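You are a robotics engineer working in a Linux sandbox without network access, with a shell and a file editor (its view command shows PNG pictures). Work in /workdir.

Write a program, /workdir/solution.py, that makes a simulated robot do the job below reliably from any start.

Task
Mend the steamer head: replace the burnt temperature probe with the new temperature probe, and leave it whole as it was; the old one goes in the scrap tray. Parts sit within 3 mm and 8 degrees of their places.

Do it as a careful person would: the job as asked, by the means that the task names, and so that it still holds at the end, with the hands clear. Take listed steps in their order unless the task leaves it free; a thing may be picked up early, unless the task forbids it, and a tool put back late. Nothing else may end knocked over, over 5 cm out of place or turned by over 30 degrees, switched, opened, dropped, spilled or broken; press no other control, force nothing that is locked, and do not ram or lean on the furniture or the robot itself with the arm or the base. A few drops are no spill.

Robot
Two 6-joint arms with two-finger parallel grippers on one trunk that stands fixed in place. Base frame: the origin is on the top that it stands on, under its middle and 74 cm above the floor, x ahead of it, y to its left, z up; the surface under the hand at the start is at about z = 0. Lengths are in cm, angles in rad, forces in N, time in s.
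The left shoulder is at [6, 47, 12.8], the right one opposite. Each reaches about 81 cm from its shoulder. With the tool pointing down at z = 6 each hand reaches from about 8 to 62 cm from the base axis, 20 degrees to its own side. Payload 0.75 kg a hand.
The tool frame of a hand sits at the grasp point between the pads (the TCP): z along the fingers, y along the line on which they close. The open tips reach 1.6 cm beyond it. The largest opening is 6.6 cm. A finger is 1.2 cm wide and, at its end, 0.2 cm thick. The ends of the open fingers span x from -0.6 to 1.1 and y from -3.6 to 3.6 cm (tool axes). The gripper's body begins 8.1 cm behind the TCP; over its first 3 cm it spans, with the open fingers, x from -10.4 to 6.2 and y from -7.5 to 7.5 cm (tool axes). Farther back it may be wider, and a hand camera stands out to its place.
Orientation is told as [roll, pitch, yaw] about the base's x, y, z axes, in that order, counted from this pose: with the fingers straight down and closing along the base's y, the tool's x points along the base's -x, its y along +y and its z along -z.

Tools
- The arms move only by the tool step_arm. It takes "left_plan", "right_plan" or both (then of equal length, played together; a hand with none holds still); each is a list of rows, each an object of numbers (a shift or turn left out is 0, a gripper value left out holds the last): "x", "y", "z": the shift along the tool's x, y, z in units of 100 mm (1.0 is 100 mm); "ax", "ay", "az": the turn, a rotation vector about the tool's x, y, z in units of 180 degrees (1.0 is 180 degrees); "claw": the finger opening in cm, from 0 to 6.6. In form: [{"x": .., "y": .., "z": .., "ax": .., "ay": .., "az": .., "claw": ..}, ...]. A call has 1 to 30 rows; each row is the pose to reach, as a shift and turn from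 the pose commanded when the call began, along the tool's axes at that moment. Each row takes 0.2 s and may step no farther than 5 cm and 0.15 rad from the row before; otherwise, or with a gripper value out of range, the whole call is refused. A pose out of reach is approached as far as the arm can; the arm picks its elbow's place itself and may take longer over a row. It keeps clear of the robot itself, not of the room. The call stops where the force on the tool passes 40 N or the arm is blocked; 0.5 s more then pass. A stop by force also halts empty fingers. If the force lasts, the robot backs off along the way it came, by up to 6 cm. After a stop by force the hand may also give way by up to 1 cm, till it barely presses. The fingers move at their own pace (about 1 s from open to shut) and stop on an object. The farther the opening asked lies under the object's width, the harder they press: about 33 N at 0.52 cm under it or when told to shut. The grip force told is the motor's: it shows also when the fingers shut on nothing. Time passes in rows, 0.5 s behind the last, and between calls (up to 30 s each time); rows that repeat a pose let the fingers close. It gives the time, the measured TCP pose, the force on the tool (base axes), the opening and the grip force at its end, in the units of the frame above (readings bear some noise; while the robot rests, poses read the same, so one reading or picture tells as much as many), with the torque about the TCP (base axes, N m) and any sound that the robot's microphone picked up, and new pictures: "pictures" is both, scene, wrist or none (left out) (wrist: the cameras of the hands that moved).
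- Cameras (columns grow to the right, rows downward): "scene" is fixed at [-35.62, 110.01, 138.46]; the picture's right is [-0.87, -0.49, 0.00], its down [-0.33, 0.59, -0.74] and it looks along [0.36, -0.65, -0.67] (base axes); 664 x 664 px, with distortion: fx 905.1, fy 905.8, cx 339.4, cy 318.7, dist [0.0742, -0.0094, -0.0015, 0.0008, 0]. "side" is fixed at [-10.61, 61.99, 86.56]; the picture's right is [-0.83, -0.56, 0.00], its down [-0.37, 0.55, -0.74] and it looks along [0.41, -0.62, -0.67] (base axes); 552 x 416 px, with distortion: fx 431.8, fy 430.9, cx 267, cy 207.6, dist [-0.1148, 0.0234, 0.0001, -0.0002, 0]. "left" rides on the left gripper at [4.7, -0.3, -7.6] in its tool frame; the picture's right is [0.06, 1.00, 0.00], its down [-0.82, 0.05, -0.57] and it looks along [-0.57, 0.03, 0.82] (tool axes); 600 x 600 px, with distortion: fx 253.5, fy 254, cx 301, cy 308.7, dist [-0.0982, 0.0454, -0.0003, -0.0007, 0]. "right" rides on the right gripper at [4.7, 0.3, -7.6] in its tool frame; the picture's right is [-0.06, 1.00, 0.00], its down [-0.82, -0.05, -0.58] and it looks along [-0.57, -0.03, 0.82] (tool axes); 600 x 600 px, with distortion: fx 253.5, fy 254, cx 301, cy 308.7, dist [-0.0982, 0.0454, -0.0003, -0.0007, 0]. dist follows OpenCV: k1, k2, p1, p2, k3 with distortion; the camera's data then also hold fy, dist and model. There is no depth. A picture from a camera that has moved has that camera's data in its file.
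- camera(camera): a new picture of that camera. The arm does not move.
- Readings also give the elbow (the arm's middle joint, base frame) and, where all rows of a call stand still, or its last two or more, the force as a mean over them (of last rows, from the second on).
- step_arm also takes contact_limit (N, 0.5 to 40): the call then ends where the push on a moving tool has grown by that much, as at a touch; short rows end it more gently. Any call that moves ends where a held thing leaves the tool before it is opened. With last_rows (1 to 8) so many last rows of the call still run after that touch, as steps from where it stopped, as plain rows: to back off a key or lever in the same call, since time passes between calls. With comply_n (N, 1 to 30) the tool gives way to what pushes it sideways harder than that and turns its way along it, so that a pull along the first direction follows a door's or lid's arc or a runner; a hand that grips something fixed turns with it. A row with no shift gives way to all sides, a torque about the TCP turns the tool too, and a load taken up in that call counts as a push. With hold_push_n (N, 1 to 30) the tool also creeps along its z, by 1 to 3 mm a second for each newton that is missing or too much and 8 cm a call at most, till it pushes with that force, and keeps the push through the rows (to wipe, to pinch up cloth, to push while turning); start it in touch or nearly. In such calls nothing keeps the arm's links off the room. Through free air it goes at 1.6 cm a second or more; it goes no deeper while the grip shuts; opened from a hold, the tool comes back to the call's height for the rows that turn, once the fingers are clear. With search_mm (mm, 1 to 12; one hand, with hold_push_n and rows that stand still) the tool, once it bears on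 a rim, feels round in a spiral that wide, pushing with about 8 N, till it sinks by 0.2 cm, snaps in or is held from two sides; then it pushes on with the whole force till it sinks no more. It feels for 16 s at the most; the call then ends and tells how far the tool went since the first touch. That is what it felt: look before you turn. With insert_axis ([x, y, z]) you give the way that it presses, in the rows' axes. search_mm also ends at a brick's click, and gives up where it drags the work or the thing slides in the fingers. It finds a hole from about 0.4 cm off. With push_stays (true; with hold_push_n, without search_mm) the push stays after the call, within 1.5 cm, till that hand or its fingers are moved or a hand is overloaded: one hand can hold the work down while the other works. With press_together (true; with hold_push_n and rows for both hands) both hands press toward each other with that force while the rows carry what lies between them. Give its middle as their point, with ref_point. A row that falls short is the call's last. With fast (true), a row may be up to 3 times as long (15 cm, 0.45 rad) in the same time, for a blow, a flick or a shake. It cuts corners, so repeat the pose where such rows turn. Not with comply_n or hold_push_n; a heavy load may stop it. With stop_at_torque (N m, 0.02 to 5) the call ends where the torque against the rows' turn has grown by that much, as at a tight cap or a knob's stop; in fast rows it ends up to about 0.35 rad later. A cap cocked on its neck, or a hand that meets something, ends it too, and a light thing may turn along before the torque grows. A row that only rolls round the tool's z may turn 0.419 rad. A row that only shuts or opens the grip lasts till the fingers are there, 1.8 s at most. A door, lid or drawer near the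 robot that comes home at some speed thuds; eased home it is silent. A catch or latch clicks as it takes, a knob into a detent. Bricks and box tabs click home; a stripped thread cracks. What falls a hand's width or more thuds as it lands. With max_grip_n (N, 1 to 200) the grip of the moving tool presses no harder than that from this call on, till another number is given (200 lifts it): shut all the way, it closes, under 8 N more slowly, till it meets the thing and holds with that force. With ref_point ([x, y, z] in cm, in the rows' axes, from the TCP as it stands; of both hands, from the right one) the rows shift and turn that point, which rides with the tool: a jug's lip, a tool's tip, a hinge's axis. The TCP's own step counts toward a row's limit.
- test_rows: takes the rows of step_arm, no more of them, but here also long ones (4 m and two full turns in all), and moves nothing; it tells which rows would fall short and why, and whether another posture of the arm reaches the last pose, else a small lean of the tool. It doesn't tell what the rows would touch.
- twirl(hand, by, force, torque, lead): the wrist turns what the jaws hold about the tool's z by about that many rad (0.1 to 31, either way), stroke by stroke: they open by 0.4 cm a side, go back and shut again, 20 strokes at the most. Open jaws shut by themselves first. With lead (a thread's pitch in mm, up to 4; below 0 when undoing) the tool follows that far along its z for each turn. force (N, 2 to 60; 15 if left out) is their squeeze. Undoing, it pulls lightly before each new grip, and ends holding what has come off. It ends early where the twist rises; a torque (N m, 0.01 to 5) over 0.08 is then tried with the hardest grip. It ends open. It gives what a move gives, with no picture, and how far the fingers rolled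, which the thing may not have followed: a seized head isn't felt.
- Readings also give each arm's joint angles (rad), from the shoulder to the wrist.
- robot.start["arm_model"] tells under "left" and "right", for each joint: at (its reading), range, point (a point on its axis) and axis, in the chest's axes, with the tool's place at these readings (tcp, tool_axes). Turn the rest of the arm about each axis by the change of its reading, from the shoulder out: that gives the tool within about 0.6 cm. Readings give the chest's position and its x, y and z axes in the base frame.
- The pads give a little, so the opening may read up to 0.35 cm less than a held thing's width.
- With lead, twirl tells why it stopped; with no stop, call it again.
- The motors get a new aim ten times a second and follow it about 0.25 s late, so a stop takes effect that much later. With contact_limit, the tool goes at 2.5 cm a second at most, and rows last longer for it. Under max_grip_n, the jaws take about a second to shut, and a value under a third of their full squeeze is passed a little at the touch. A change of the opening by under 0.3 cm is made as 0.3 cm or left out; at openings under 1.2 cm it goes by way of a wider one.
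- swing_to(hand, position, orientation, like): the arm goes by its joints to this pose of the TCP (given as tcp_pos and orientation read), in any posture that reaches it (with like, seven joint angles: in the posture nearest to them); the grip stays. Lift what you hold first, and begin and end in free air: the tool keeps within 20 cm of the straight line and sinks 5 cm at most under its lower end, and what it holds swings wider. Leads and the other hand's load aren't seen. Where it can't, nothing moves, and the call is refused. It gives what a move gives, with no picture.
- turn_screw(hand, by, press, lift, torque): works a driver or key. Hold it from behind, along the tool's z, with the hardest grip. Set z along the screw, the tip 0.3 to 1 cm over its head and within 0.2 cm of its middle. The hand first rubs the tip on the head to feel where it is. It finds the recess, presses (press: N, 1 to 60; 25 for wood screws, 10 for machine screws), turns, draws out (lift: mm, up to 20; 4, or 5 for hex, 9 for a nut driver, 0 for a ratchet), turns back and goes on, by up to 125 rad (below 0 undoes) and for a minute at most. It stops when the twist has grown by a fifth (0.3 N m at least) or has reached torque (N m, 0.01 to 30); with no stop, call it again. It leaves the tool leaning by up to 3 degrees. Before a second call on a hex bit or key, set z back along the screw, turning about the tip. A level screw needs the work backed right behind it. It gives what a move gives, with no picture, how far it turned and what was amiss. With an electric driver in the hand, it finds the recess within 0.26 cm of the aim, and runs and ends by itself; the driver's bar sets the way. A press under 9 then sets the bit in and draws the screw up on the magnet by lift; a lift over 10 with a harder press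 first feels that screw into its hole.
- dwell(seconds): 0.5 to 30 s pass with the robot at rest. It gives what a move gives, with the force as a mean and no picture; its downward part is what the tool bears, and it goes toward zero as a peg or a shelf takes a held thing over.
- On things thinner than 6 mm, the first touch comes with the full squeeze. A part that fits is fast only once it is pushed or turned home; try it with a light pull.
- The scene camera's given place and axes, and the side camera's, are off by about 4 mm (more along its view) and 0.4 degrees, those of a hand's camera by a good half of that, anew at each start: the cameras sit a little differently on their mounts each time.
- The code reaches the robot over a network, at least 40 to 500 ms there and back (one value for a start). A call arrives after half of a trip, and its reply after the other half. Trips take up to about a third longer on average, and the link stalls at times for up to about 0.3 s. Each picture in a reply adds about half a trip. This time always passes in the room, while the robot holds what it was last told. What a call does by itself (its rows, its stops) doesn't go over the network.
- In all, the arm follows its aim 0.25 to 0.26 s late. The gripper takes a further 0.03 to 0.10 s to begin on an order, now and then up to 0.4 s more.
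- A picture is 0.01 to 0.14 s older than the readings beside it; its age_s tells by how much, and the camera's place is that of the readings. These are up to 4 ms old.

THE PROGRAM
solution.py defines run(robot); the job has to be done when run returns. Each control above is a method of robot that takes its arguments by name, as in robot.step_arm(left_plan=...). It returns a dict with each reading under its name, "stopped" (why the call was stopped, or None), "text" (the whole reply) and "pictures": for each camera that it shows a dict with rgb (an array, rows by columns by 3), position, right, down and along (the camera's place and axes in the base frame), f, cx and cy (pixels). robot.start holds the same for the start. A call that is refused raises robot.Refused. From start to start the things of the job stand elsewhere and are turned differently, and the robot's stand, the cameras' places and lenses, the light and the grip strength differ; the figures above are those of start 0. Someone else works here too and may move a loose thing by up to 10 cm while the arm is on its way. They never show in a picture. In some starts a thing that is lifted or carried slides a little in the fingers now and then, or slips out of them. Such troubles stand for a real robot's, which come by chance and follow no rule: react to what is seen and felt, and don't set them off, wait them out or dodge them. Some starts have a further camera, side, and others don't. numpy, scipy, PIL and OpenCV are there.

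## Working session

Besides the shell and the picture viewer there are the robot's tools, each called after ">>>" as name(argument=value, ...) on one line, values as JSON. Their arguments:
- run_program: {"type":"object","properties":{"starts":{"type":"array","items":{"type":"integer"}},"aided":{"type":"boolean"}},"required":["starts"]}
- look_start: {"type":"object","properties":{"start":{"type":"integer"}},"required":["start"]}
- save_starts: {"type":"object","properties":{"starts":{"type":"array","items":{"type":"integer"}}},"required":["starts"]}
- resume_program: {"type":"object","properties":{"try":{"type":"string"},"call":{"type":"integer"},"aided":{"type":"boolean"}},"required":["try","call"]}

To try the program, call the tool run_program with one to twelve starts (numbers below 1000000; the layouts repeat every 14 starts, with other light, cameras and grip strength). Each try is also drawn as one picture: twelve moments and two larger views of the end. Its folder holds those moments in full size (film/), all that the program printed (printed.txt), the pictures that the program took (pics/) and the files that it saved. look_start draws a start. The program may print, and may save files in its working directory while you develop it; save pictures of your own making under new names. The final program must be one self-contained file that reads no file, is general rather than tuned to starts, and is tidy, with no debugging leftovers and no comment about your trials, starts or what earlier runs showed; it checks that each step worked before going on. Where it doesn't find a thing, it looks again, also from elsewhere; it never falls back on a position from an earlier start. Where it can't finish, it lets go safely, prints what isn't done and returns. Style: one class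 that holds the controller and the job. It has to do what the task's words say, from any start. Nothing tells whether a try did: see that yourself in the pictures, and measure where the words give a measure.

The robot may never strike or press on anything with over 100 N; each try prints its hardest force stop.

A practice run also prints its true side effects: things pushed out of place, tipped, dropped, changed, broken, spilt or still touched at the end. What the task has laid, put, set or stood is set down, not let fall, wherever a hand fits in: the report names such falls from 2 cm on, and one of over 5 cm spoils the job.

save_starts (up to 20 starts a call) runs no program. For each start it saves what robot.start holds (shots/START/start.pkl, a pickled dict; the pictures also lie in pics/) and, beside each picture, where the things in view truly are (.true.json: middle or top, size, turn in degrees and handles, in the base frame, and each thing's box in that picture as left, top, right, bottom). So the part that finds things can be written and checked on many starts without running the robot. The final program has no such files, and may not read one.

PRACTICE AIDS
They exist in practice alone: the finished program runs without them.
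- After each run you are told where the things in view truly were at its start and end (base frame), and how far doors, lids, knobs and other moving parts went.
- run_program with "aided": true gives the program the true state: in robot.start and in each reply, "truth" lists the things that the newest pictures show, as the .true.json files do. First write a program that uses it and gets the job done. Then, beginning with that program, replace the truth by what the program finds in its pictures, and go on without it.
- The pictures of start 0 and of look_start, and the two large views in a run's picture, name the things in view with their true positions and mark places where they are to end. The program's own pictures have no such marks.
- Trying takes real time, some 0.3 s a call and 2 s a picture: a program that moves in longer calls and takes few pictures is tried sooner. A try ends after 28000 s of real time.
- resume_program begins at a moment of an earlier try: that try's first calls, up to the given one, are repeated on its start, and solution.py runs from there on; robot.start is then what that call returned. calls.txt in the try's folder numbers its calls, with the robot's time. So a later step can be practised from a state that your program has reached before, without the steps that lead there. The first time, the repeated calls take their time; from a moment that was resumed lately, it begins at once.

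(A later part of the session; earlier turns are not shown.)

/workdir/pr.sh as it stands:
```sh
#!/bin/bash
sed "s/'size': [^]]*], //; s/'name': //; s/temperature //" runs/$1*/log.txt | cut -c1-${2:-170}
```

>>> run_program(starts=[0,4], aided=true)

```text
start 0: the program ran to its end; ended at 263 s after 134 calls; force stops 0; side effects: none; picture: runs/012_start0/film.png
truly, at the start (base frame, cm): new temperature probe middle [46.0, -1.9, 2.4], turned 42.0 degrees; head cover middle [31.6, -20.7, 6.7], turned -90.0 degrees; head scrap top [21.7, -42.0, 0.4], turned -96.0 degrees; machine base middle [35.1, 45.0, 2.3], turned -90.0 degrees; steamer head leaflet middle [54.9, -32.0, 13.3], turned -96.0 degrees; scrap tray middle [21.7, -42.0, 1.1], turned -96.0 degrees; wiring chart middle [63.5, 45.0, 13.3], turned -90.0 degrees; red lead middle [36.9, 24.5, 0.3]; red plug middle [28.0, 26.6, 0.7], turned 90.0 degrees; red plug middle [28.0, 22.4, 0.7], turned 90.0 degrees; green plug middle [28.0, 18.1, 0.7], turned 90.0 degrees; green lead middle [36.9, 16.0, 0.3]; green plug middle [28.0, 13.9, 0.7], turned 90.0 degrees
truly, at the end (base frame, cm): new temperature probe middle [46.0, -1.9, 2.4], turned 42.0 degrees; contact cap middle [31.7, -17.3, 3.8], turned -90.0 degrees; head cover middle [15.2, -20.6, 2.2], turned -90.0 degrees; burnt temperature probe middle [22.0, -41.9, 2.8], turned -78.0 degrees; head scrap top [21.9, -42.0, 0.4], turned -97.0 degrees; scrap tray middle [21.9, -42.0, 1.1], turned -97.0 degrees; machine base middle [35.1, 45.0, 2.3], turned -90.0 degrees; wiring chart middle [63.5, 45.0, 13.3], turned -90.0 degrees; red probe wire middle [29.5, -15.0, 4.4]; red lead middle [36.9, 24.5, 0.3]; brown probe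 wire middle [33.8, -15.0, 4.3]; red plug middle [28.0, 26.6, 0.7], turned 90.0 degrees; steamer head leaflet middle [54.9, -32.0, 13.3], turned -96.0 degrees; red plug middle [28.0, 22.4, 0.7], turned 90.0 degrees; green plug middle [28.0, 18.1, 0.7], turned 90.0 degrees; green lead middle [36.9, 16.0, 0.3]
On the way to put in the new probe: the hand met something on its way.
On the way to put in the new probe: the hand met something on its way.
On the way to put in the new probe: the hand met something on its way.
On the way to put in the new probe: the hand met something on its way.
On the way to put in the new probe: the hand met something on its way.
On the way to put in the new probe: the hand met something on its way.
Not done: put in the new probe; press on the contact cap; press on the cover

start 4: the program ran to its end; ended at 502 s after 264 calls; force stops 0; side effects: none; picture: runs/012_start4/film.png
truly, at the start (base frame, cm): new temperature probe middle [41.2, 6.6, 2.4], turned -79.0 degrees; head cover middle [31.6, -20.7, 6.7], turned -90.0 degrees; head scrap top [26.5, -44.4, 0.4], turned -53.0 degrees; machine base middle [35.1, 45.0, 2.3], turned -90.0 degrees; scrap tray middle [26.5, -44.4, 1.1], turned -53.0 degrees; wiring chart middle [63.5, 45.0, 13.3], turned -90.0 degrees; red lead middle [36.9, 24.5, 0.3]; red plug middle [28.0, 26.6, 0.7], turned 90.0 degrees; red plug middle [28.0, 22.4, 0.7], turned 90.0 degrees; steamer head leaflet middle [56.7, -18.2, 13.3], turned -91.0 degrees; green plug middle [28.0, 18.1, 0.7], turned 90.0 degrees; green lead middle [36.9, 16.0, 0.3]; green plug middle [28.0, 13.9, 0.7], turned 90.0 degrees
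truly, at the end (base frame, cm): new temperature probe middle [31.6, -21.0, 3.8], turned -100.0 degrees; head cover middle [31.6, -20.7, 6.7], turned -90.0 degrees; burnt temperature probe middle [27.0, -44.5, 2.8], turned -88.0 degrees; head scrap top [26.7, -44.4, 0.4], turned -53.0 degrees; machine base middle [35.1, 45.0, 2.3], turned -90.0 degrees; steamer head leaflet middle [56.7, -18.2, 13.3], turned -91.0 degrees; probe holder middle [31.1, 0.3, 1.2], turned -108.0 degrees; scrap tray middle [26.7, -44.4, 1.1], turned -53.0 degrees; wiring chart middle [63.5, 45.0, 13.3], turned -90.0 degrees; red lead middle [36.9, 24.5, 0.3]; red plug middle [28.0, 26.6, 0.7], turned 90.0 degrees; green plug middle [28.0, 13.9, 0.7], turned 90.0 degrees; red plug middle [28.0, 22.4, 0.7], turned 90.0 degrees; green lead middle [36.9, 16.0, 0.3]; green plug middle [28.0, 18.1, 0.7], turned 90.0 degrees
The head is mended.
```

```bash
cd /workdir && for s in 0 4; do echo "## $s"; ./pr.sh 012_start$s 190 | head -70; done
```

```text
## 0
  0 ==== find the steamer head t 0.0
 14 fix jump [ 6.97 -9.81 -1.05] [  1.5  -1.6 -85.3] bias [-20.5  -6.7   9.3  -1.   -3.8  65. ]
 14 fix jump [ 1.09 14.13 -0.4 ] [ 0.1 -0.1 -0.1] bias [ -6.7  14.5 -15.7  -1.3   0.2  78.8]
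 14 fix jump [-7.24 -3.97  1.19] [-2.7  0.3 90.1] bias [-0.2  0.8 -0.4 -1.1 -1.2 -4.8]
 14 ==== take off the cover t 24.8
 19 taken head cover 1.51 slant 0.01 yaw 1.55 [ 31.6 -20.7   6.7] tilt 0 yaw -90 | true@19 [31.6, -20.7, 6.7] 0 -90.0
 20 !! t 34.7 pop None at [ 31.47 -21.43   8.44]
 27 lowered to 0.00
 34 confirm head cover ok [0.85, 0.89] [ 15.14 -20.74   2.27] tilt 0 yaw -91 | true@34 [15.2, -20.6, 2.2] 0 -90.0
 34 ==== pull off the contact cap t 60.5
 40 fix jump [-0.21  0.22 -0.01] [-0.2  0.4  0.4] bias [ 0.3  0.8 -0.4 -1.3 -1.2 -4.4]
 40 confirm contact cap ok [0.75, 0.7] [ 31.61 -20.77   4.51] tilt 0 yaw -90 | true@40 [31.6, -20.8, 4.6] 0 -90.0
 45 taken contact cap 2.02 slant 0.00 yaw 1.55 [ 31.61 -20.78   4.5 ] tilt 0 yaw -90 | true@45 [31.6, -20.8, 4.6] 0 -90.0
 46 !! t 84.3 pop None at [ 31.54 -21.37   5.53]
 54 lowered to -0.16
 59 fix jump [ 0.19 -0.13  0.08] [ 0.5 -0.6  0.2] bias [-0.2  0.4 -0.1 -1.3 -1.7 -4.7]
 61 fix jump [-0.24  0.2  -0.04] [-0.1  0.6  0.3] bias [ 0.1  0.8 -0.4 -1.  -1.1 -4.8]
 61 confirm contact cap ok [0.65, 0.52] [ 31.71 -17.34   3.76] tilt 21 yaw -92 | true@61 [31.7, -17.3, 3.8] 24 -90.0
 61 ==== put the burnt probe in the scrap tray t 111.4
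 66 confirm scrap tray ok [0.62, 0.95] [ 22.   -41.96   1.07] tilt 0 yaw -6 | true@66 [21.7, -42.0, 1.1] 0 -96.0
 69 fix jump [ 0.2  -0.13  0.04] [ 0.2 -0.4 -0.2] bias [-0.2  0.6 -0.2 -1.3 -1.6 -4.6]
 71 fix jump [-0.27  0.2  -0.02] [-0.2  0.4  0.4] bias [ 0.3  0.7 -0.3 -1.3 -1.2 -4.4]
 71 confirm burnt probe ok [0.68, 0.56] [ 31.61 -20.91   3.91] tilt 1 yaw -90 | true@71 [31.6, -21.0, 3.8] 0 -90.0
 76 taken burnt probe 1.04 slant 0.01 yaw 1.56 [ 31.61 -20.89   3.92] tilt 1 yaw -90 | true@76 [31.6, -21.0, 3.8] 0 -90.0
 83 lowered to 0.54
 90 confirm scrap tray ok [0.67, 0.96] [ 22.07 -41.96   1.14] tilt 1 yaw -6 | true@90 [21.9, -42.0, 1.1] 0 -97.0
 94 confirm burnt probe ok [0.75, 0.88] [ 22.29 -41.9    3.04] tilt 1 yaw -89 | true@94 [22.0, -41.9, 2.8] 0 -78.0
 94 ==== put in the new probe t 183.5
100 fix jump [-0.21  0.21 -0.05] [-0.   0.5  0.3] bias [ 0.2  0.7 -0.3 -1.1 -1.1 -4.6]
100 confirm new probe NO [0.11, 0.2] [ 38.13 -22.58   0.62] tilt 96 yaw -104 | true@100 [46.0, -1.9, 2.4] 0 42.0
106 confirm new probe NO [0.3, 0.33] [ 25.38 -38.11   1.75] tilt 97 yaw -42 | true@106 [46.0, -1.9, 2.4] 0 42.0
108 !! t 221.4 None stopped in row 12 (right hand): the arm was blocked (upper arm on something outside); the  at [ 19.7  -41.69  10.71]
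108 MISHAP the hand met something on its way
112 !! t 228.2 None stopped in row 3 (right hand): the arm was blocked (upper arm on something outside); the c at [ 20.5  -42.69  12.78]
112 MISHAP the hand met something on its way
116 !! t 234.7 None stopped in row 3 (right hand): the arm was blocked (upper arm on something outside); the c at [ 20.82 -42.56  13.85]
116 MISHAP the hand met something on its way
120 !! t 241.3 None stopped in row 3 (right hand): the arm was blocked (upper arm on something outside); the c at [ 20.99 -42.69  14.98]
120 MISHAP the hand met something on its way
124 !! t 248.3 None stopped in row 3 (right hand): the arm was blocked (upper arm on something outside); the c at [ 21.34 -42.36  15.85]
124 MISHAP the hand met something on its way
128 !! t 254.8 None stopped in row 3 (right hand): the arm was blocked; the commanded pose is now the measured at [ 21.89 -41.76  17.14]
128 MISHAP the hand met something on its way
134 end t 262.5 head [ 32.19 -21.19   0.  ] -0.8 cpu 23
## 4
  0 ==== find the steamer head t 0.0
 14 fix jump [ 8.35 -9.29 -1.24] [  2.   -2.9 -91.1] bias [-21.5  -4.9   7.7  -2.   -4.8  70. ]
 14 fix jump [-0.01 14.09 -0.36] [-0.3 -0.7 -0.1] bias [ -6.1  15.  -15.6  -3.1  -0.9  85.5]
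 14 fix jump [-7.1  -4.45  1.11] [-4.3  1.6 90.1] bias [-0.1  0.9  0.  -2.3 -2.1  1.2]
 14 ==== take off the cover t 23.4
 19 taken head cover 1.52 slant 0.00 yaw 1.55 [ 31.6 -20.7   6.7] tilt 0 yaw -90 | true@19 [31.6, -20.7, 6.7] 0 -90.0
 20 !! t 33.4 pop None at [ 31.31 -21.57   8.5 ]
 27 lowered to 0.09
 34 confirm head cover ok [0.65, 0.71] [ 15.09 -20.13   2.16] tilt 1 yaw -90 | true@34 [15.2, -20.5, 2.2] 0 -90.0
 34 ==== pull off the contact cap t 57.9
 38 fix jump [ 0.16 -0.17 -0.05] [-0.3 -0.1  0. ] bias [-0.4  0.7  0.1 -2.4 -2.   1.2]
 40 fix jump [-0.14  0.25  0.03] [ 0.3 -0.1  0.1] bias [-0.   0.6  0.1 -2.2 -2.3  1.3]
 40 confirm contact cap ok [0.77, 0.7] [ 31.61 -20.79   4.55] tilt 0 yaw -90 | true@40 [31.6, -20.8, 4.6] 0 -90.0
 46 taken contact cap 2.01 slant 0.00 yaw 1.54 [ 31.61 -20.78   4.54] tilt 0 yaw -90 | true@46 [31.6, -20.8, 4.6] 0 -90.0
 47 !! t 82.4 pop None at [ 31.5  -21.34   5.65]
 55 lowered to -0.06
 60 fix jump [ 0.2  -0.14 -0.02] [-0.2 -0.1 -0.1] bias [-0.4  0.7 -0.  -2.4 -2.   1.1]
 62 fix jump [-0.13  0.2   0.05] [ 0.3 -0.1  0.1] bias [-0.2  0.6  0.1 -2.1 -2.3  1.1]
 62 confirm contact cap ok [0.64, 0.61] [ 31.71 -17.41   3.82] tilt 22 yaw -91 | true@62 [31.7, -17.4, 3.8] 24 -90.0
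 62 ==== put the burnt probe in the scrap tray t 109.0
 67 confirm scrap tray ok [0.95, 0.74] [ 27.04 -44.72   0.7 ] tilt 1 yaw 37 | true@67 [26.5, -44.4, 1.1] 0 -53.0
 70 fix jump [ 0.11 -0.18 -0.03] [-0.3 -0.1 -0.3] bias [-0.3  0.6  0.1 -2.5 -2.1  1.3]
 72 fix jump [-0.11  0.26  0.05] [ 0.3 -0.1  0.1] bias [ 0.   0.6  0.1 -2.3 -2.4  1.4]
 72 confirm burnt probe ok [0.69, 0.59] [ 31.59 -20.95   3.87] tilt 1 yaw -90 | true@72 [31.6, -21.0, 3.8] 0 -90.0
 78 taken burnt probe 1.06 slant 0.01 yaw 1.54 [ 31.58 -20.97   3.88] tilt 1 yaw -90 | true@78 [31.6, -21.0, 3.8] 1 -89.0
 85 lowered to 0.67
 92 confirm scrap tray ok [0.97, 0.69] [ 27.13 -44.63   0.81] tilt 1 yaw 37 | true@92 [26.7, -44.4, 1.1] 0 -53.0
 96 confirm burnt probe ok [0.8, 0.89] [ 27.31 -44.62   2.68] tilt 0 yaw -88 | true@96 [27.0, -44.5, 2.8] 0 -88.0
 96 ==== put in the new probe t 181.0
102 fix jump [-0.17  0.3   0.03] [ 0.1 -0.2  0.2] bias [ 0.3  0.5  0.3 -2.2 -2.4  1.5]
102 confirm new probe NO [0.27, 0.34] [ 32.82 -31.4    0.7 ] tilt 83 yaw -90 | true@102 [41.2, 6.6, 2.4] 0 -79.0
106 fix jump [ 0.35 -0.44  0.04] [-0.4  0.1 -0.4] bias [-0.5  0.7  0.  -2.3 -2.   1.1]
108 fix jump [-0.19  0.21  0.01] [ 0.2 -0.1  0.1] bias [-0.1  0.5  0.2 -2.2 -2.2  1.3]
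108 confirm new probe NO [0.14, 0.2] [ 34.95 -22.16   1.01] tilt 81 yaw -118 | true@108 [41.2, 6.6, 2.4] 0 -79.0
114 confirm new probe NO [0.31, 0.25] [ 33.63 -45.05   2.05] tilt 85 yaw -67 | true@114 [41.2, 6.6, 2.4] 0 -79.0
118 fix jump [ 0.38 -0.26  0.03] [-0.4  0.1 -0.2] bias [-0.6  0.8 -0.2 -2.2 -1.7  0.8]
120 fix jump [-0.18  0.17 -0.01] [ 0.2 -0.2 -0. ] bias [-0.3  0.6  0.  -2.2 -2.1  1.1]
120 confirm new probe NO [0.2, 0.14] [ 33.13 -13.38   1.88] tilt 99 yaw -159 | true@120 [41.2, 6.6, 2.4] 0 -79.0
122 fix jump [ 0.2  -0.23  0.02] [-0.3  0.1 -0.2] bias [-0.6  0.7 -0.2 -2.2 -1.7  0.9]
124 fix jump [-0.16  0.21 -0.01] [ 0.2 -0.2  0.1] bias [-0.3  0.6 -0.  -2.3 -2.1  1.1]
124 confirm new probe NO [0.16, 0.16] [ 33.61 -12.45   0.64] tilt 89 yaw -160 | true@124 [41.2, 6.6, 2.4] 0 -79.0
130 confirm new probe NO [0.13, 0.27] [ 26.14 -37.82   2.32] tilt 86 yaw -167 | true@130 [41.2, 6.6, 2.4] 0 -79.0
136 confirm new probe NO [0.3, 0.31] [ 34.5  -45.54   0.58] tilt 87 yaw -70 | true@136 [41.2, 6.6, 2.4] 0 -79.0
142 confirm new probe ok [0.78, 0.7] [41.02  6.83  1.97] tilt 1 yaw -88 | true@142 [41.2, 6.6, 2.4] 0 -79.0
154 taken new probe 1.06 slant 0.45 yaw 1.05 [40.98  6.94  2.  ] tilt 1 yaw -118 | true@154 [41.0, 6.7, 2.4] 0 -81.0
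163 fix jump [-0.09  0.22  0.01] [ 0.3 -0.2  0.1] bias [ 0.1  0.5  0.2 -2.  -2.6  1. ]
163 hold 0.46 25 change [0.09 0.29 0.  ] [-3.1  0.9  3.1] [ 31.43 -20.89   6.74] tilt 4 yaw -92 | true@163 [31.2, -21.2, 7.0] 1 -52.0
175 lowered to -0.11
180 fix jump [ 0.26 -0.43 -0.04] [-0.7  0.1 -0.6] bias [-0.4  0.7  0.  -2.3 -2.   1.2]
182 fix jump [-0.15  0.22  0.03] [ 0.2 -0.1  0.2] bias [-0.   0.6  0.2 -2.2 -2.3  1.3]
182 confirm new probe ok [0.74, 0.77] [ 31.57 -20.97   3.9 ] tilt 1 yaw -90 | true@182 [31.6, -21.0, 3.8] 0 -52.0
182 ==== press on the contact cap t 367.7
186 fix jump [ 0.24 -0.27 -0.01] [-0.4  0.  -0.3] bias [-0.5  0.7  0.  -2.4 -2.   1.1]
188 fix jump [-0.14  0.22  0.04] [ 0.4 -0.   0.1] bias [-0.2  0.6  0.1 -2.1 -2.2  1. ]
188 confirm contact cap ok [0.63, 0.69] [ 31.72 -17.42   3.8 ] tilt 23 yaw -90 | true@188 [31.7, -17.4, 3.8] 24 -90.0
194 taken contact cap 2.01 slant 0.40 yaw 1.54 [ 31.71 -17.42   3.79] tilt 23 yaw -90 | true@194 [31.8, -17.4, 3.8] 23 -91.0
200 hold 0.57 38 change [-0.09 -0.11 -0.01] [ 0.6 -3.9  0.7] [ 31.8  -21.     9.08] tilt 4 yaw -91 | true@200 [31.8, -21.0, 9.0] 0 -91.0
210 lowered to 0.08
214 !! t 417.3 snap None at [ 31.47 -21.27   5.23]
215 pressed True [-0.04  0.05 -0.07] [[-1, -1, 14], [0, 0, 17]]
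220 fix jump [ 0.16 -0.19 -0.03] [-0.1 -0.2 -0.1] bias [-0.4  0.7  0.1 -2.4 -2.1  1.2]
222 fix jump [-0.17  0.25  0.06] [0.2 0.  0.2] bias [-0.   0.6  0.  -2.3 -2.1  1.3]
222 confirm contact cap ok [0.71, 0.76] [ 31.63 -20.79   4.54] tilt 0 yaw -94 | true@222 [31.6, -20.8, 4.6] 0 -94.0
222 ==== press on the cover t 434.2
228 confirm head cover ok [0.85, 0.93] [ 15.05 -20.69   2.32] tilt 0 yaw -90 | true@228 [15.2, -20.5, 2.2] 0 -90.0
236 taken head cover 1.52 slant 0.01 yaw 1.55 [ 15.05 -20.6    2.29] tilt 0 yaw -90 | true@236 [15.3, -20.5, 2.2] 0 -90.0
241 hold 0.90 153 change [-0.03 -0.08  0.02] [-0.  -0.1  0.2] [ 31.69 -20.55   8.37] tilt 1 yaw -90 | true@241 [31.7, -20.6, 8.4] 1 -90.0
248 lowered to 0.03
253 !! t 482.1 snap None at [ 31.47 -21.42   7.95]
254 pressed True [-0.02  0.08 -0.05] [[0, 0, 16], [0, 0, 19]]
```

```bash
cd /workdir && ls && wc -l src/*.py dev/*.py && cat src/a_geo.py src/b_shapes.py
```

```text
__pycache__
dev
mk.sh
mont.py
pics
pr.sh
runs
shots
show_truth.py
solution.py
src
start0
   76 src/a_geo.py
  221 src/b_shapes.py
  201 src/c_pics.py
  212 src/d_arm.py
  333 src/e_job.py
  124 dev/ba.py
   43 dev/ba2.py
   70 dev/base.py
   46 dev/fing.py
   27 dev/off.py
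   17 dev/stiff.py
   11 dev/t1.py
   34 dev/t2.py
   27 dev/t3.py
   27 dev/t4.py
   10 dev/t5.py
    9 dev/t6.py
   54 dev/tail.py
  113 dev/vis.py
   26 dev/x1.py
   20 dev/x2.py
   29 dev/x3.py
   15 dev/x4.py
   38 dev/x5.py
   11 dev/x6.py
   18 dev/y1.py
    6 dev/y2.py
    9 dev/zoom.py
 1827 total
"""Mend the steamer head: cover off, contact cap off, burnt probe into the scrap tray,
new probe in, cap on, cover on. The right hand does it all, guided by its camera.

Lengths are in cm and angles in rad. Poses are 4x4 matrices. Things are found by laying
the edges of their known shapes over the pictures.
"""
from itertools import chain, product
from types import SimpleNamespace

import cv2
import numpy as np
from scipy.optimize import least_squares

X, Y, Z = np.eye(3)
inv, norm = np.linalg.inv, np.linalg.norm
TIPS = np.array([.3, 0, 1.4])  # between the finger tips, in the tool frame


# ---------------------------------------------------------------- poses

def frame(position=(0, 0, 0), turn=(0, 0, 0)):
    pose = np.eye(4)
    pose[:3, :3] = cv2.Rodrigues(np.array(turn, float))[0]
    pose[:3, 3] = position
    return pose


def axes_frame(position, x, z):
    """The pose with its z axis along z and its x axis as near to x as can be."""
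    z = unit(z)
    y = unit(np.cross(z, x))
    pose = frame(position)
    pose[:3, :3] = np.column_stack([np.cross(y, z), y, z])
    return pose


def unit(vectors):
    return vectors / np.maximum(norm(vectors, axis=-1, keepdims=True), 1e-9)


def carry(pose, points):
    return np.asarray(points, float) @ pose[:3, :3].T + pose[:3, 3]


def gap(goal, pose):
    """The shift and the turn, in base axes, that take pose to goal."""
    turn = goal[:3, :3] @ pose[:3, :3].T
    sine = (turn - turn.T)[[2, 0, 1], [1, 2, 0]] / 2
    angle = np.arctan2(norm(sine), (np.trace(turn) - 1) / 2)
    return np.r_[goal[:3, 3] - pose[:3, 3], unit(sine) * angle]


def nudged(pose, change):
    moved = frame(turn=change[3:]) @ pose
    moved[:3, 3] = pose[:3, 3] + change[:3]
    return moved


def raised(pose, by):
    return frame(by * Z) @ pose


def hand_pose(tips, yaw=np.pi / 2, lean=0.):
    """The TCP pose that has the finger tips there, pointing down. A positive lean brings
    the camera over the tips, a negative one lowers it beside them."""
    return frame(tips, yaw * Z) @ frame(turn=(np.pi + lean) * Y) @ frame(-TIPS)


def heading(pose):
    return np.arctan2(-pose[0, 1], pose[1, 1])


def tilt(pose):
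    return np.arccos(np.clip(pose[2, 2], -1, 1))


# ---------------------------------------------------------------- shapes
# An edge mark is four vectors: its point, its tangent, the outward direction, and the
# colour weights whose sum falls on the way out (all zero: any change of colour).

LIGHT, RED, BRASS, WHITE, ANY = np.array(
    [(.33, .33, .33), (1, -1, 0), (.3, .7, -1), (0, .4, .6), (0, 0, 0)])


def marks(points, tangents, outward, colour):
    return np.stack(np.broadcast_arrays(points, tangents, outward, colour), 1).astype(float)


def placed(edge, pose):
    return marks(carry(pose, edge[:, 0]), edge[:, 1] @ pose[:3, :3].T, edge[:, 2] @ pose[:3, :3].T,
                 edge[:, 3])


def outline(circles, z, colour, spacing=.3):
    """Marks round the convex hull of circles (x, y, r), listed counter-clockwise."""
    circles = np.array(circles, float)
    steps = np.roll(circles, -1, 0) - circles
    lengths = np.maximum(np.hypot(*steps.T[:2]), 1e-9)
    normals = np.arctan2(steps[:, 1], steps[:, 0]) - np.arccos(-steps[:, 2] / lengths)
    found = []
    for i, circle in enumerate(circles):
        span = (normals[i] - normals[i - 1]) % (2 * np.pi) or 2 * np.pi
        found += [(*circle, normals[i - 1] + span * t) for t in spread(span * circle[2] / spacing)]
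        found += [(*circle + t * steps[i], normals[i]) for t in spread(lengths[i] / spacing)]
    x, y, r, angle = np.transpose(found)
    outward = np.c_[np.cos(angle), np.sin(angle), 0 * angle]
    points = np.c_[x, y, z + 0 * x] + r[:, None] * outward
    return marks(points, np.cross(Z, outward), outward, colour)


def spread(count):
    count = round(count)
    return (np.arange(count) + .5) / max(count, 1)


def box(x0, x1, y0, y1, r=0.):
    return [(x1 - r, y0 + r, r), (x1 - r, y1 - r, r), (x0 + r, y1 - r, r), (x0 + r, y0 + r, r)]


def dee(half_width, back, corner, nose, nose_radius):
    side, y = half_width - corner, back + corner
    return [(side, y, corner), (0, nose - nose_radius, nose_radius), (-side, y, corner)]


def beyond(border, points):
    """How far the points lie outside a level, convex outline."""
    return (points @ border[:, 2].T - (border[:, 0] * border[:, 2]).sum(1)).max(1)


def sight(edge, eye, z):
    """Where the lines of sight to the marks pass the height z."""
    points = edge[:, 0]
    return points + (eye - points) * ((z - points[:, 2]) / (eye[2] - points[:, 2]))[:, None]


def far_side(edge, eye):
    return edge[((eye - edge[:, 0]) * edge[:, 2]).sum(1) < 0]


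def near_side(edge, eye):
    return edge[((eye - edge[:, 0]) * edge[:, 2]).sum(1) > 0]


# The head's frame is on the table under the probe's bore, with y towards the nose.
# The cover's frame is the head's when the cover is home.
FLOOR_Z, PROBE_SEAT_Z, CAP_SEAT_Z, BORE_Z = 1.3, 1.45, 2.6, 3.37
COVER_FOOT_Z, RIM_Z, TOP_Z, HANDLE_Z = 4.5, 4.91, 7.32, 8.66
MAT = outline(box(-8.4, 8.4, -12.39, 13.36), .3, RED, .6)
RIM_IN = outline(dee(5.98, -8.8, 1.6, 9.4, 5.22), RIM_Z, -LIGHT, .6)
RIM_OUT = outline(dee(6.31, -9.13, 1.92, 9.72, 5.54), RIM_Z, WHITE, .6)
PLATE_PARTS = [outline([(0, 0, 2.275)], 1.47, BRASS)] + [
    outline([(0, 0, 1.22), (x, y, .69)], 1.47, BRASS)
    for x, y in ((-2.96, -4.35), (1.19, -3.96), (-2.37, 4.16))]
PLATE = np.concatenate([
    part[np.all([beyond(other, part[:, 0]) > .15 for other in PLATE_PARTS if other is not part], 0)]
    for part in PLATE_PARTS])
TERMINAL = outline(box(-1.28, 1.28, 7, 8.52), 2.94, LIGHT)
COVER_TOP = outline(dee(6.67, -9.49, 2.3, 10.09, 5.92), TOP_Z, ANY, .6)
HANDLE, HANDLE_FOOT = (outline(box(-.78, .78, -2.7, 2.78, .2), z, RED, .15)
                       for z in (HANDLE_Z, TOP_Z))
VENTS = np.concatenate([outline(box(-2.18, 2.18, y - .108, y + .108), TOP_Z, -LIGHT, .4)
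                        for y in -7.614 + .593 * np.arange(6)])

TRAY_Z, TRAY_FLOOR_Z = 2.2, .4
TRAY_RIM, TRAY_FOOT = (outline(box(-5.5, 5.5, -4.25, 4.25, 1.), z, RED - LIGHT, .5) for z in (TRAY_Z, 0))
TRAY_INSIDE = outline([(0, 0, 1.5)], TRAY_FLOOR_Z, ANY)[:, 0]

# Turned parts: (radius, height) from the foot up.
CAP = np.array([(0, 0), (1.48, 0), (1.48, .87), (1.08, 1.35), (1.08, 3.82), (.94, 3.99), (0, 3.99)])
STUB = np.array([(0, 0), (.25, 0), (.25, 1.72), (.14, 1.88), (0, 1.88)])
WIRE = np.array([(0, 1.9), (.14, 1.9), (.14, 2.6), (0, 2.6)])
STUBS = [frame((x, 0, 2.99), -np.pi / 2 * X) for x in (-.39, .39)]
PROBE = np.array([(0, 0), (.37, 0), (.37, 1.35), (.5, 1.4), (.59, 1.62), (.59, 3.94), (.5, 4.05),
                  (.24, 4.06), (.24, 4.48), (.15, 4.55), (0, 4.55)])
RING_Z, RING_WIDTH = 3.44, .32

# The finger on the +y side, measured from half the opening: lines of its outline.
FINGER = np.array([
    [(.5, -.01, 1.406), (.072, -.004, 1.42), (0, -1, 0)],
    [(.891, .209, 1.47), (1.319, 1.099, -.628), (0, 0, 1)],
    [(-.204, .035, 1.064), (-1.334, .351, -2), (0, -1, 0)]])


def hand_points(opening):
    """Corners of the fingers and of the gripper's body, in the tool frame."""
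    tip = np.array([(-.1, 0, 1.4), (.7, 0, 1.4), (-.1, .25, 1.4), (.7, .25, 1.4)])
    root = np.array([(-1.7, .4, -3), (1.8, .4, -3), (-1.7, 2, -3), (1.8, 2, -3)])
    finger = np.concatenate(np.linspace(tip, root, 9)) + opening / 2 * Y
    body = [(x, y, -8.1) for x in np.linspace(-10.4, 6.2, 9) for y in np.linspace(-7.5, 7.5, 9)]
    return np.concatenate([finger, finger * [1, -1, 1], body])


def ground(points):
    """The height of the open head, or of the table, under points in the head's frame."""
    x, y = points[:, :2].T
    radius = np.hypot(x, y)
    return np.select([beyond(RIM_OUT, points) > .3, beyond(RIM_IN, points) > -.1, radius < 1,
                      radius < 1.6, (x > 2.2) & (y < -2.6), (abs(x) < 1.4) & (y > 6.9)],
                     [.3 * (beyond(MAT, points) < 0), RIM_Z, BORE_Z, CAP_SEAT_Z, 4, 3], FLOOR_Z)


def mat_edges(eye, z):
    clear = beyond(COVER_TOP, sight(MAT, eye, z)) > .3
    x, y = MAT[:, 0, :2].T
    bare = ~((y < -12) & (x > -2.5)) & ~((y > 13) & (abs(x) < 2.5))
    return MAT[clear & bare & (beyond(COVER_TOP, sight(MAT, eye, 3)) > .3)]


def cover_edges(eye):
    vents = VENTS[beyond(HANDLE, sight(VENTS, eye, HANDLE_Z)) > .2]
    return np.concatenate([far_side(COVER_TOP, eye), far_side(HANDLE, eye),
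                           near_side(HANDLE_FOOT, eye), vents])


def closed_head_edges(eye):
    return np.concatenate([mat_edges(eye, TOP_Z), cover_edges(eye)])


def open_head_edges(eye):
    inner = np.concatenate([PLATE, far_side(TERMINAL, eye)])
    seen = beyond(RIM_IN, sight(inner, eye, RIM_Z)) < -.2
    for z, radius in ((2.6, 1.7), (3.4, 1.7), (5, 1.3), (6.6, 1.3)):
        seen &= norm(sight(inner, eye, z)[:, :2], axis=1) > radius
    return np.concatenate([mat_edges(eye, RIM_Z), RIM_IN, far_side(RIM_OUT, eye), inner[seen]])


def tray_edges(eye):
    return np.concatenate([far_side(TRAY_RIM, eye), near_side(TRAY_FOOT, eye)])


def finger_edges(opening):
    return np.concatenate([
        marks((a + np.outer(spread(count), b - a) + opening / 2 * Y) * side, (b - a) * side,
              out * side, -LIGHT)
        for (a, b, out), count in zip(FINGER, (6, 12, 14)) for side in (X + Y + Z, X - Y + Z)])


def silhouette(profile, eye, colour):
    """Marks on the outer contour of a turned part, as seen from eye."""
    radius, z = profile.T
    distance, bearing = np.hypot(*eye[:2]), np.arctan2(eye[1], eye[0])
    steps = np.diff(profile, axis=0)
    faces = unit(steps[:, ::-1] * [1, -1])
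    found = []
    for start, step, (sideways, upward) in zip(profile, steps, faces):
        cosine = (start[0] * sideways - (eye[2] - start[1]) * upward) / (distance * sideways + 1e-9)
        for angle in bearing + np.arccos(cosine) * np.array([1, -1]) if abs(cosine) < 1 else ():
            out = np.array([np.cos(angle), np.sin(angle), 0])
            found += [((start[0] + t * step[0]) * out + (start[1] + t * step[1]) * Z,
                       step[0] * out + step[1] * Z, sideways * out + upward * Z, colour)
                      for t in spread(norm(step) / .2)]
    found = [np.reshape(found, (-1, 4, 3))]
    for i in range(1, len(profile) - 1):
        ring = outline([(0, 0, radius[i])], z[i], colour, .18)
        below, above = (face[0] * ring[:, 2] + face[1] * Z for face in faces[i - 1:i + 1])
        facing = [((eye - ring[:, 0]) * side).sum(1) for side in (below, above)]
        ring[:, 2] = below + above
        found.append(ring[facing[0] * facing[1] < 0])
    found = np.concatenate(found)
    return found[clear_of(profile, found[:, 0], eye)]


def clear_of(profile, points, eye, behind=5):
    """Which lines of sight to the points, and that far behind them, miss the turned part."""
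    line = points[:, None] + unit(eye - points)[:, None] * np.arange(-behind, 5, .2)[:, None]
    radius = np.interp(line[..., 2], profile[1:-1, 1], profile[1:-1, 0], 0, 0)
    return (norm(line[..., :2], axis=2) > radius - .03).all(1)


def cap_edges(eye):
    stubs, wires = [], []
    for pose in STUBS:
        local = carry(inv(pose), eye)
        stubs.append(placed(silhouette(STUB, local, -LIGHT), pose))
        wire = silhouette(WIRE, local, RED)
        wires.append(placed(wire[wire[:, 1, 2] != 0], pose))
    found = np.concatenate([silhouette(CAP, eye, -LIGHT)] + stubs)
    for profile, pose in [(CAP, np.eye(4))] + [(STUB, pose) for pose in STUBS]:
        found = found[clear_of(profile, carry(inv(pose), found[:, 0]), carry(inv(pose), eye))]
    wires = np.concatenate(wires)
    return np.concatenate([found, wires[clear_of(CAP, wires[:, 0], eye, behind=0)]])


def burnt_probe_edges(eye):
    return silhouette(PROBE, eye, -LIGHT)


def new_probe_edges(eye):
    found = [silhouette(PROBE, eye, ANY)]
    for way in (-1, 1):
        ring = outline([(0, 0, .6)], RING_Z + way * RING_WIDTH / 2, RED, .12)
        ring = ring[(unit(eye - ring[:, 0]) * ring[:, 2]).sum(1) > .15]
        ring[:, 2] = way * Z
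        found.append(ring)
    return np.concatenate(found)
```

```bash
cd /workdir && cat src/c_pics.py
```

```text
# ---------------------------------------------------------------- pictures

def project(view, points, pose=np.eye(4)):
    """Pixels of points given in the frame pose."""
    local = carry(inv(view.camera) @ pose, points)
    x, y = np.moveaxis(local[..., :2] / np.maximum(local[..., 2:], 1e-3), -1, 0)
    k1, k2, p1, p2, k3 = view.distortion
    r = x * x + y * y
    gain = 1 + r * (k1 + r * (k2 + r * k3))
    bent = np.stack([x * gain + 2 * p1 * x * y + p2 * (r + 2 * x * x),
                     y * gain + 2 * p2 * x * y + p1 * (r + 2 * y * y)], -1)
    return bent * view.lens.diagonal()[:2] + view.lens[:2, 2]


def on_level(view, pixels, z):
    """The points at the height z that the pixels show."""
    flat = cv2.undistortPoints(np.reshape(pixels, (-1, 1, 2)).astype(float), view.lens,
                               view.distortion)[:, 0]
    rays = np.c_[flat, np.ones(len(flat))] @ view.camera[:3, :3].T
    eye = view.camera[:3, 3]
    return eye + rays * ((z - eye[2]) / np.minimum(rays[:, 2], -1e-3))[:, None]


def sample(image, pixels):
    pixels = np.clip(pixels, -9999, 9999).astype(np.float32)
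    return cv2.remap(image, pixels[..., 0], pixels[..., 1], cv2.INTER_LINEAR)


def find_edges(view, edge, pose, reach):
    """Search across each visible mark for its edge: gives the marks' points, their normals
    in the picture, the pixels found, and whether an edge was there at all."""
    pixels = project(view, edge[:, 0], pose)
    seen = sample(view.free, pixels[None])[0] > 250
    edge, pixels = edge[seen], pixels[seen]
    if not len(edge):
        return edge[:, 0], pixels, pixels, seen[seen]
    along = unit(project(view, edge[:, 0] + .01 * edge[:, 1], pose) - pixels)
    normals = along[:, ::-1] * [1, -1]
    outward = project(view, edge[:, 0] + .01 * edge[:, 2], pose) - pixels
    normals *= np.sign((outward * normals).sum(1))[:, None]
    steps = np.arange(-reach - 1.5, reach + 1.6, .5)
    line = pixels[:, None] + steps[:, None] * normals[:, None]
    colours = np.mean([sample(view.image, line + side * along[:, None]) for side in (-1.5, 0, 1.5)], 0)
    change, steps = colours[:, :-4] - colours[:, 4:], steps[2:-2]
    fall = np.where(edge[:, 3].any(1)[:, None], (change * edge[:, None, 3]).sum(2),
                    norm(change, axis=2) / 1.7)
    peaks = (fall[:, 1:-1] >= fall[:, :-2]) & (fall[:, 1:-1] > fall[:, 2:]) & (fall[:, 1:-1] > 3)
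    peak = np.argmax(peaks * fall[:, 1:-1] * np.exp(-(steps[1:-1] / reach) ** 2), 1)
    index = np.arange(len(edge))
    a, b, c = (fall[index, peak + k] for k in range(3))
    offsets = steps[peak + 1] + .25 * np.clip((a - c) / np.minimum(a - 2 * b + c, -1e-6), -1, 1)
    return edge[:, 0], normals, pixels + offsets[:, None] * normals, peaks[index, peak]


def fit(views, shape, guess, doubt, reach, pivot=None, tries=1):
    """Refine the pose of a shape in the views. doubt is how far the guess may be off along
    and about the axes of pivot (the guess itself if none), reach how many pixels to search.
    Also gives how many of the visible marks then lie on an edge, and their share."""
    pivot = guess if pivot is None else pivot
    local, doubt = inv(pivot) @ guess, np.repeat(doubt, 6 // len(doubt))

    def posed(change):
        return pivot @ frame(change[:3], change[3:]) @ local

    def misses(change, found):
        pose = posed(change)
        return np.concatenate([((project(view, points, pose) - pixels) * normals).sum(1)
                               for view, (points, normals, pixels, _) in zip(views, found)])

    def refine(change):
        for width in np.geomspace(reach, 2.5, 5):
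            pose = posed(change)
            found = [find_edges(view, (shape or view.shape)((inv(pose) @ view.camera)[:3, 3]),
                                pose, width) for view in views]
            real, miss = np.concatenate([item[3] for item in found]), misses(change, found)
            slope = np.column_stack([misses(change + step, found) - miss
                                     for step in np.eye(6) * 1e-4]) * 1e4
            for _ in range(3):
                weighted = slope.T * real / (1 + (miss / (width / 5)) ** 2)
                change = change - np.linalg.solve(weighted @ slope + np.diag(doubt ** -2),
                                                  weighted @ miss + change / doubt ** 2)
                miss = misses(change, found)
        hits = np.sum(real * np.exp(-miss ** 2))
        return SimpleNamespace(pose=posed(change), hits=hits, share=hits / max(len(real), 1))

    starts = np.random.default_rng(0).normal(size=(tries, 6)) * doubt * .7
    starts[0] = 0
    return best(map(refine, starts))


def best(fits, share=0, hits=0):
    """The best of the fits that are that good, or None."""
    return max((found for found in fits if found.share >= share and found.hits >= hits),
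               key=lambda found: found.hits * found.share, default=None)


def make_view(picture, opening):
    """A picture with its lens, and a mask of what the fingers leave free."""
    rgb = np.asarray(picture['rgb'])
    rows, columns = np.indices(rgb.shape[:2])
    down, across = rows - picture['cy'], columns - picture['cx']
    free = np.hypot(down, across) < 350
    free[:8] = free[-8:] = free[:, :8] = free[:, -8:] = False
    slot = 12 * opening - 3 + np.maximum(down + 24, 0) * (.03 + .06 * opening)
    free &= (abs(across - 5 - .06 * down) < slot) | (down < -68 + .2 * (abs(across) - 12 * opening))
    return SimpleNamespace(
        image=cv2.GaussianBlur(rgb.astype(np.float32), (0, 0), .7),
        free=free.astype(np.uint8) * 255, opening=opening,
        lens=np.array([[picture['f'], 0, picture['cx']], [0, picture['fy'], picture['cy']], Z]),
        distortion=np.array(picture['dist'], float),
        camera=axes_frame(picture['position'], picture['right'], np.array(picture['along'])))


def patches(view, mask, z):
    """The patches of a mask as rectangles at the height z: the pose of each on the table,
    with y along its longer side, its length and its width."""
    mask = (mask & (view.free > 0)).astype(np.uint8)
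    for contour in cv2.findContours(mask, cv2.RETR_EXTERNAL, cv2.CHAIN_APPROX_NONE)[0]:
        if len(contour) > 5:
            points = on_level(view, contour, z)[:, :2].astype(np.float32)
            (x, y), sides, angle = cv2.minAreaRect(points)
            yaw = np.radians(angle - 90 * (sides[0] > sides[1]))
            if x < 52 and norm((x, y) - view.camera[:2, 3]) < 32:
                yield frame((x, y, 0), yaw * Z), max(sides), min(sides)


def reddish(view, low, high):
    """Where green is between these shares of red; pink is left out."""
    red, green, blue = np.moveaxis(view.image, 2, 0)
    return ((green > low * red) & (green < high * red) & (red - green > 18)
            & (blue < green + .1 * red))


def cover_guesses(view, heights=(-COVER_FOOT_Z, -1.5, 1.5)):
    """Poses of the cover at each orange patch that is as large as its handle."""
    for height in heights:
        for pose, length, width in patches(view, reddish(view, .3, .66), height + HANDLE_Z - .4):
            if 4 < length < 8.5 and 1 < width < 3.5:
                yield raised(pose, height)
                yield raised(pose, height) @ frame(turn=np.pi * Z)


def tray_guesses(view):
    """Poses of the tray at each solid patch of deep red that may be it or a part of it."""
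    mask = reddish(view, 0, .42)
    for pose, length, width in patches(view, mask, TRAY_Z / 2):
        middle = sample(mask.astype(np.float32), project(view, TRAY_INSIDE, pose)[None]).mean()
        if 6 < length < 17 and 3.5 < width < 13 and middle > .5:
            yield pose
            yield pose @ frame(turn=np.pi / 2 * Z)


def new_probe_guesses(view):
    """Poses of the probe, standing or lying, at each red streak as large as its ring."""
    red, green, blue = np.moveaxis(view.image, 2, 0)
    redness = (red - np.maximum(green, blue)) / (red + 15)
    mask = cv2.morphologyEx(redness, cv2.MORPH_TOPHAT, np.ones((11, 11))) > .13
    for pose, length, width in patches(view, mask, RING_Z):
        if .6 < length < 2 and width < 1.1:
            yield frame(pose[:3, 3] + .4 * unit((pose[:3, 3] - view.camera[:3, 3]) * [1, 1, 0]))
    for z in (.7, FLOOR_Z + .7):
        for pose, length, width in patches(view, mask, z + .3):
            if .7 < length < 2 and width < .9:
                for side in (1, -1):
                    yield pose @ frame(z * Z, side * np.pi / 2 * Y) @ frame(-RING_Z * Z)


def dark_guesses(views, profile, middles, axes, count=12):
    """Of the given middles and axes of a dark, turned part, the poses that the views bear
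    out best: dark all over, and lighter all round."""
    length = profile[-1, 1]
    heights = length * np.linspace(.1, .9, 5)
    radii = np.interp(heights, profile[1:-1, 1], profile[1:-1, 0])[:, None]
    spines = middles[:, None] + (heights - length / 2)[:, None] * axes[:, None]
    score = 0
    for view in views:
        light = np.log(np.where(view.free > 0, view.image.mean(2), 50) + 10)
        ray = unit(middles - view.camera[:3, 3])
        side = unit(np.cross(axes, ray))[:, None]
        ahead = np.cross(ray, side[:, 0]) * .35
        bulge = ahead / .35 * abs((axes * ray).sum(1))[:, None]
        ends = np.stack([middles + way * (axes * length / 2 + ahead + bulge * radii[end])
                         for way, end in ((1, -1), (-1, 0))], 1)
        inside = np.concatenate([spines + k * radii * side for k in (-.65, 0, .65)], 1)
        around = np.concatenate([spines + k * (radii + .3) * side for k in (-1, 1)] + [ends], 1)
        inside, around = (sample(light, project(view, points)) for points in (inside, around))
        level = inside.mean(1) + inside.std(1)
        score = score + np.clip(around - level[:, None], -.3, .5).mean(1) - .3 * level
    for _ in range(count):
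        top = np.argmax(score)
        yield axes_frame(middles[top] - axes[top] * length / 2, X + .01 * Y, axes[top])
        score[(norm(middles - middles[top], axis=1) < 1) & (axes @ axes[top] > .85)] = -np.inf


def part(name, edges, guesses, middle, share, width=0., grip=0.):
    """middle is the height of its middle, share the least part of its edges that must show,
    width the opening of the fingers on it and grip the height of their tips."""
    return SimpleNamespace(name=name, edges=edges, guesses=guesses, middle=middle * Z, share=share,
                           width=width, grip=grip, pose=None)
```

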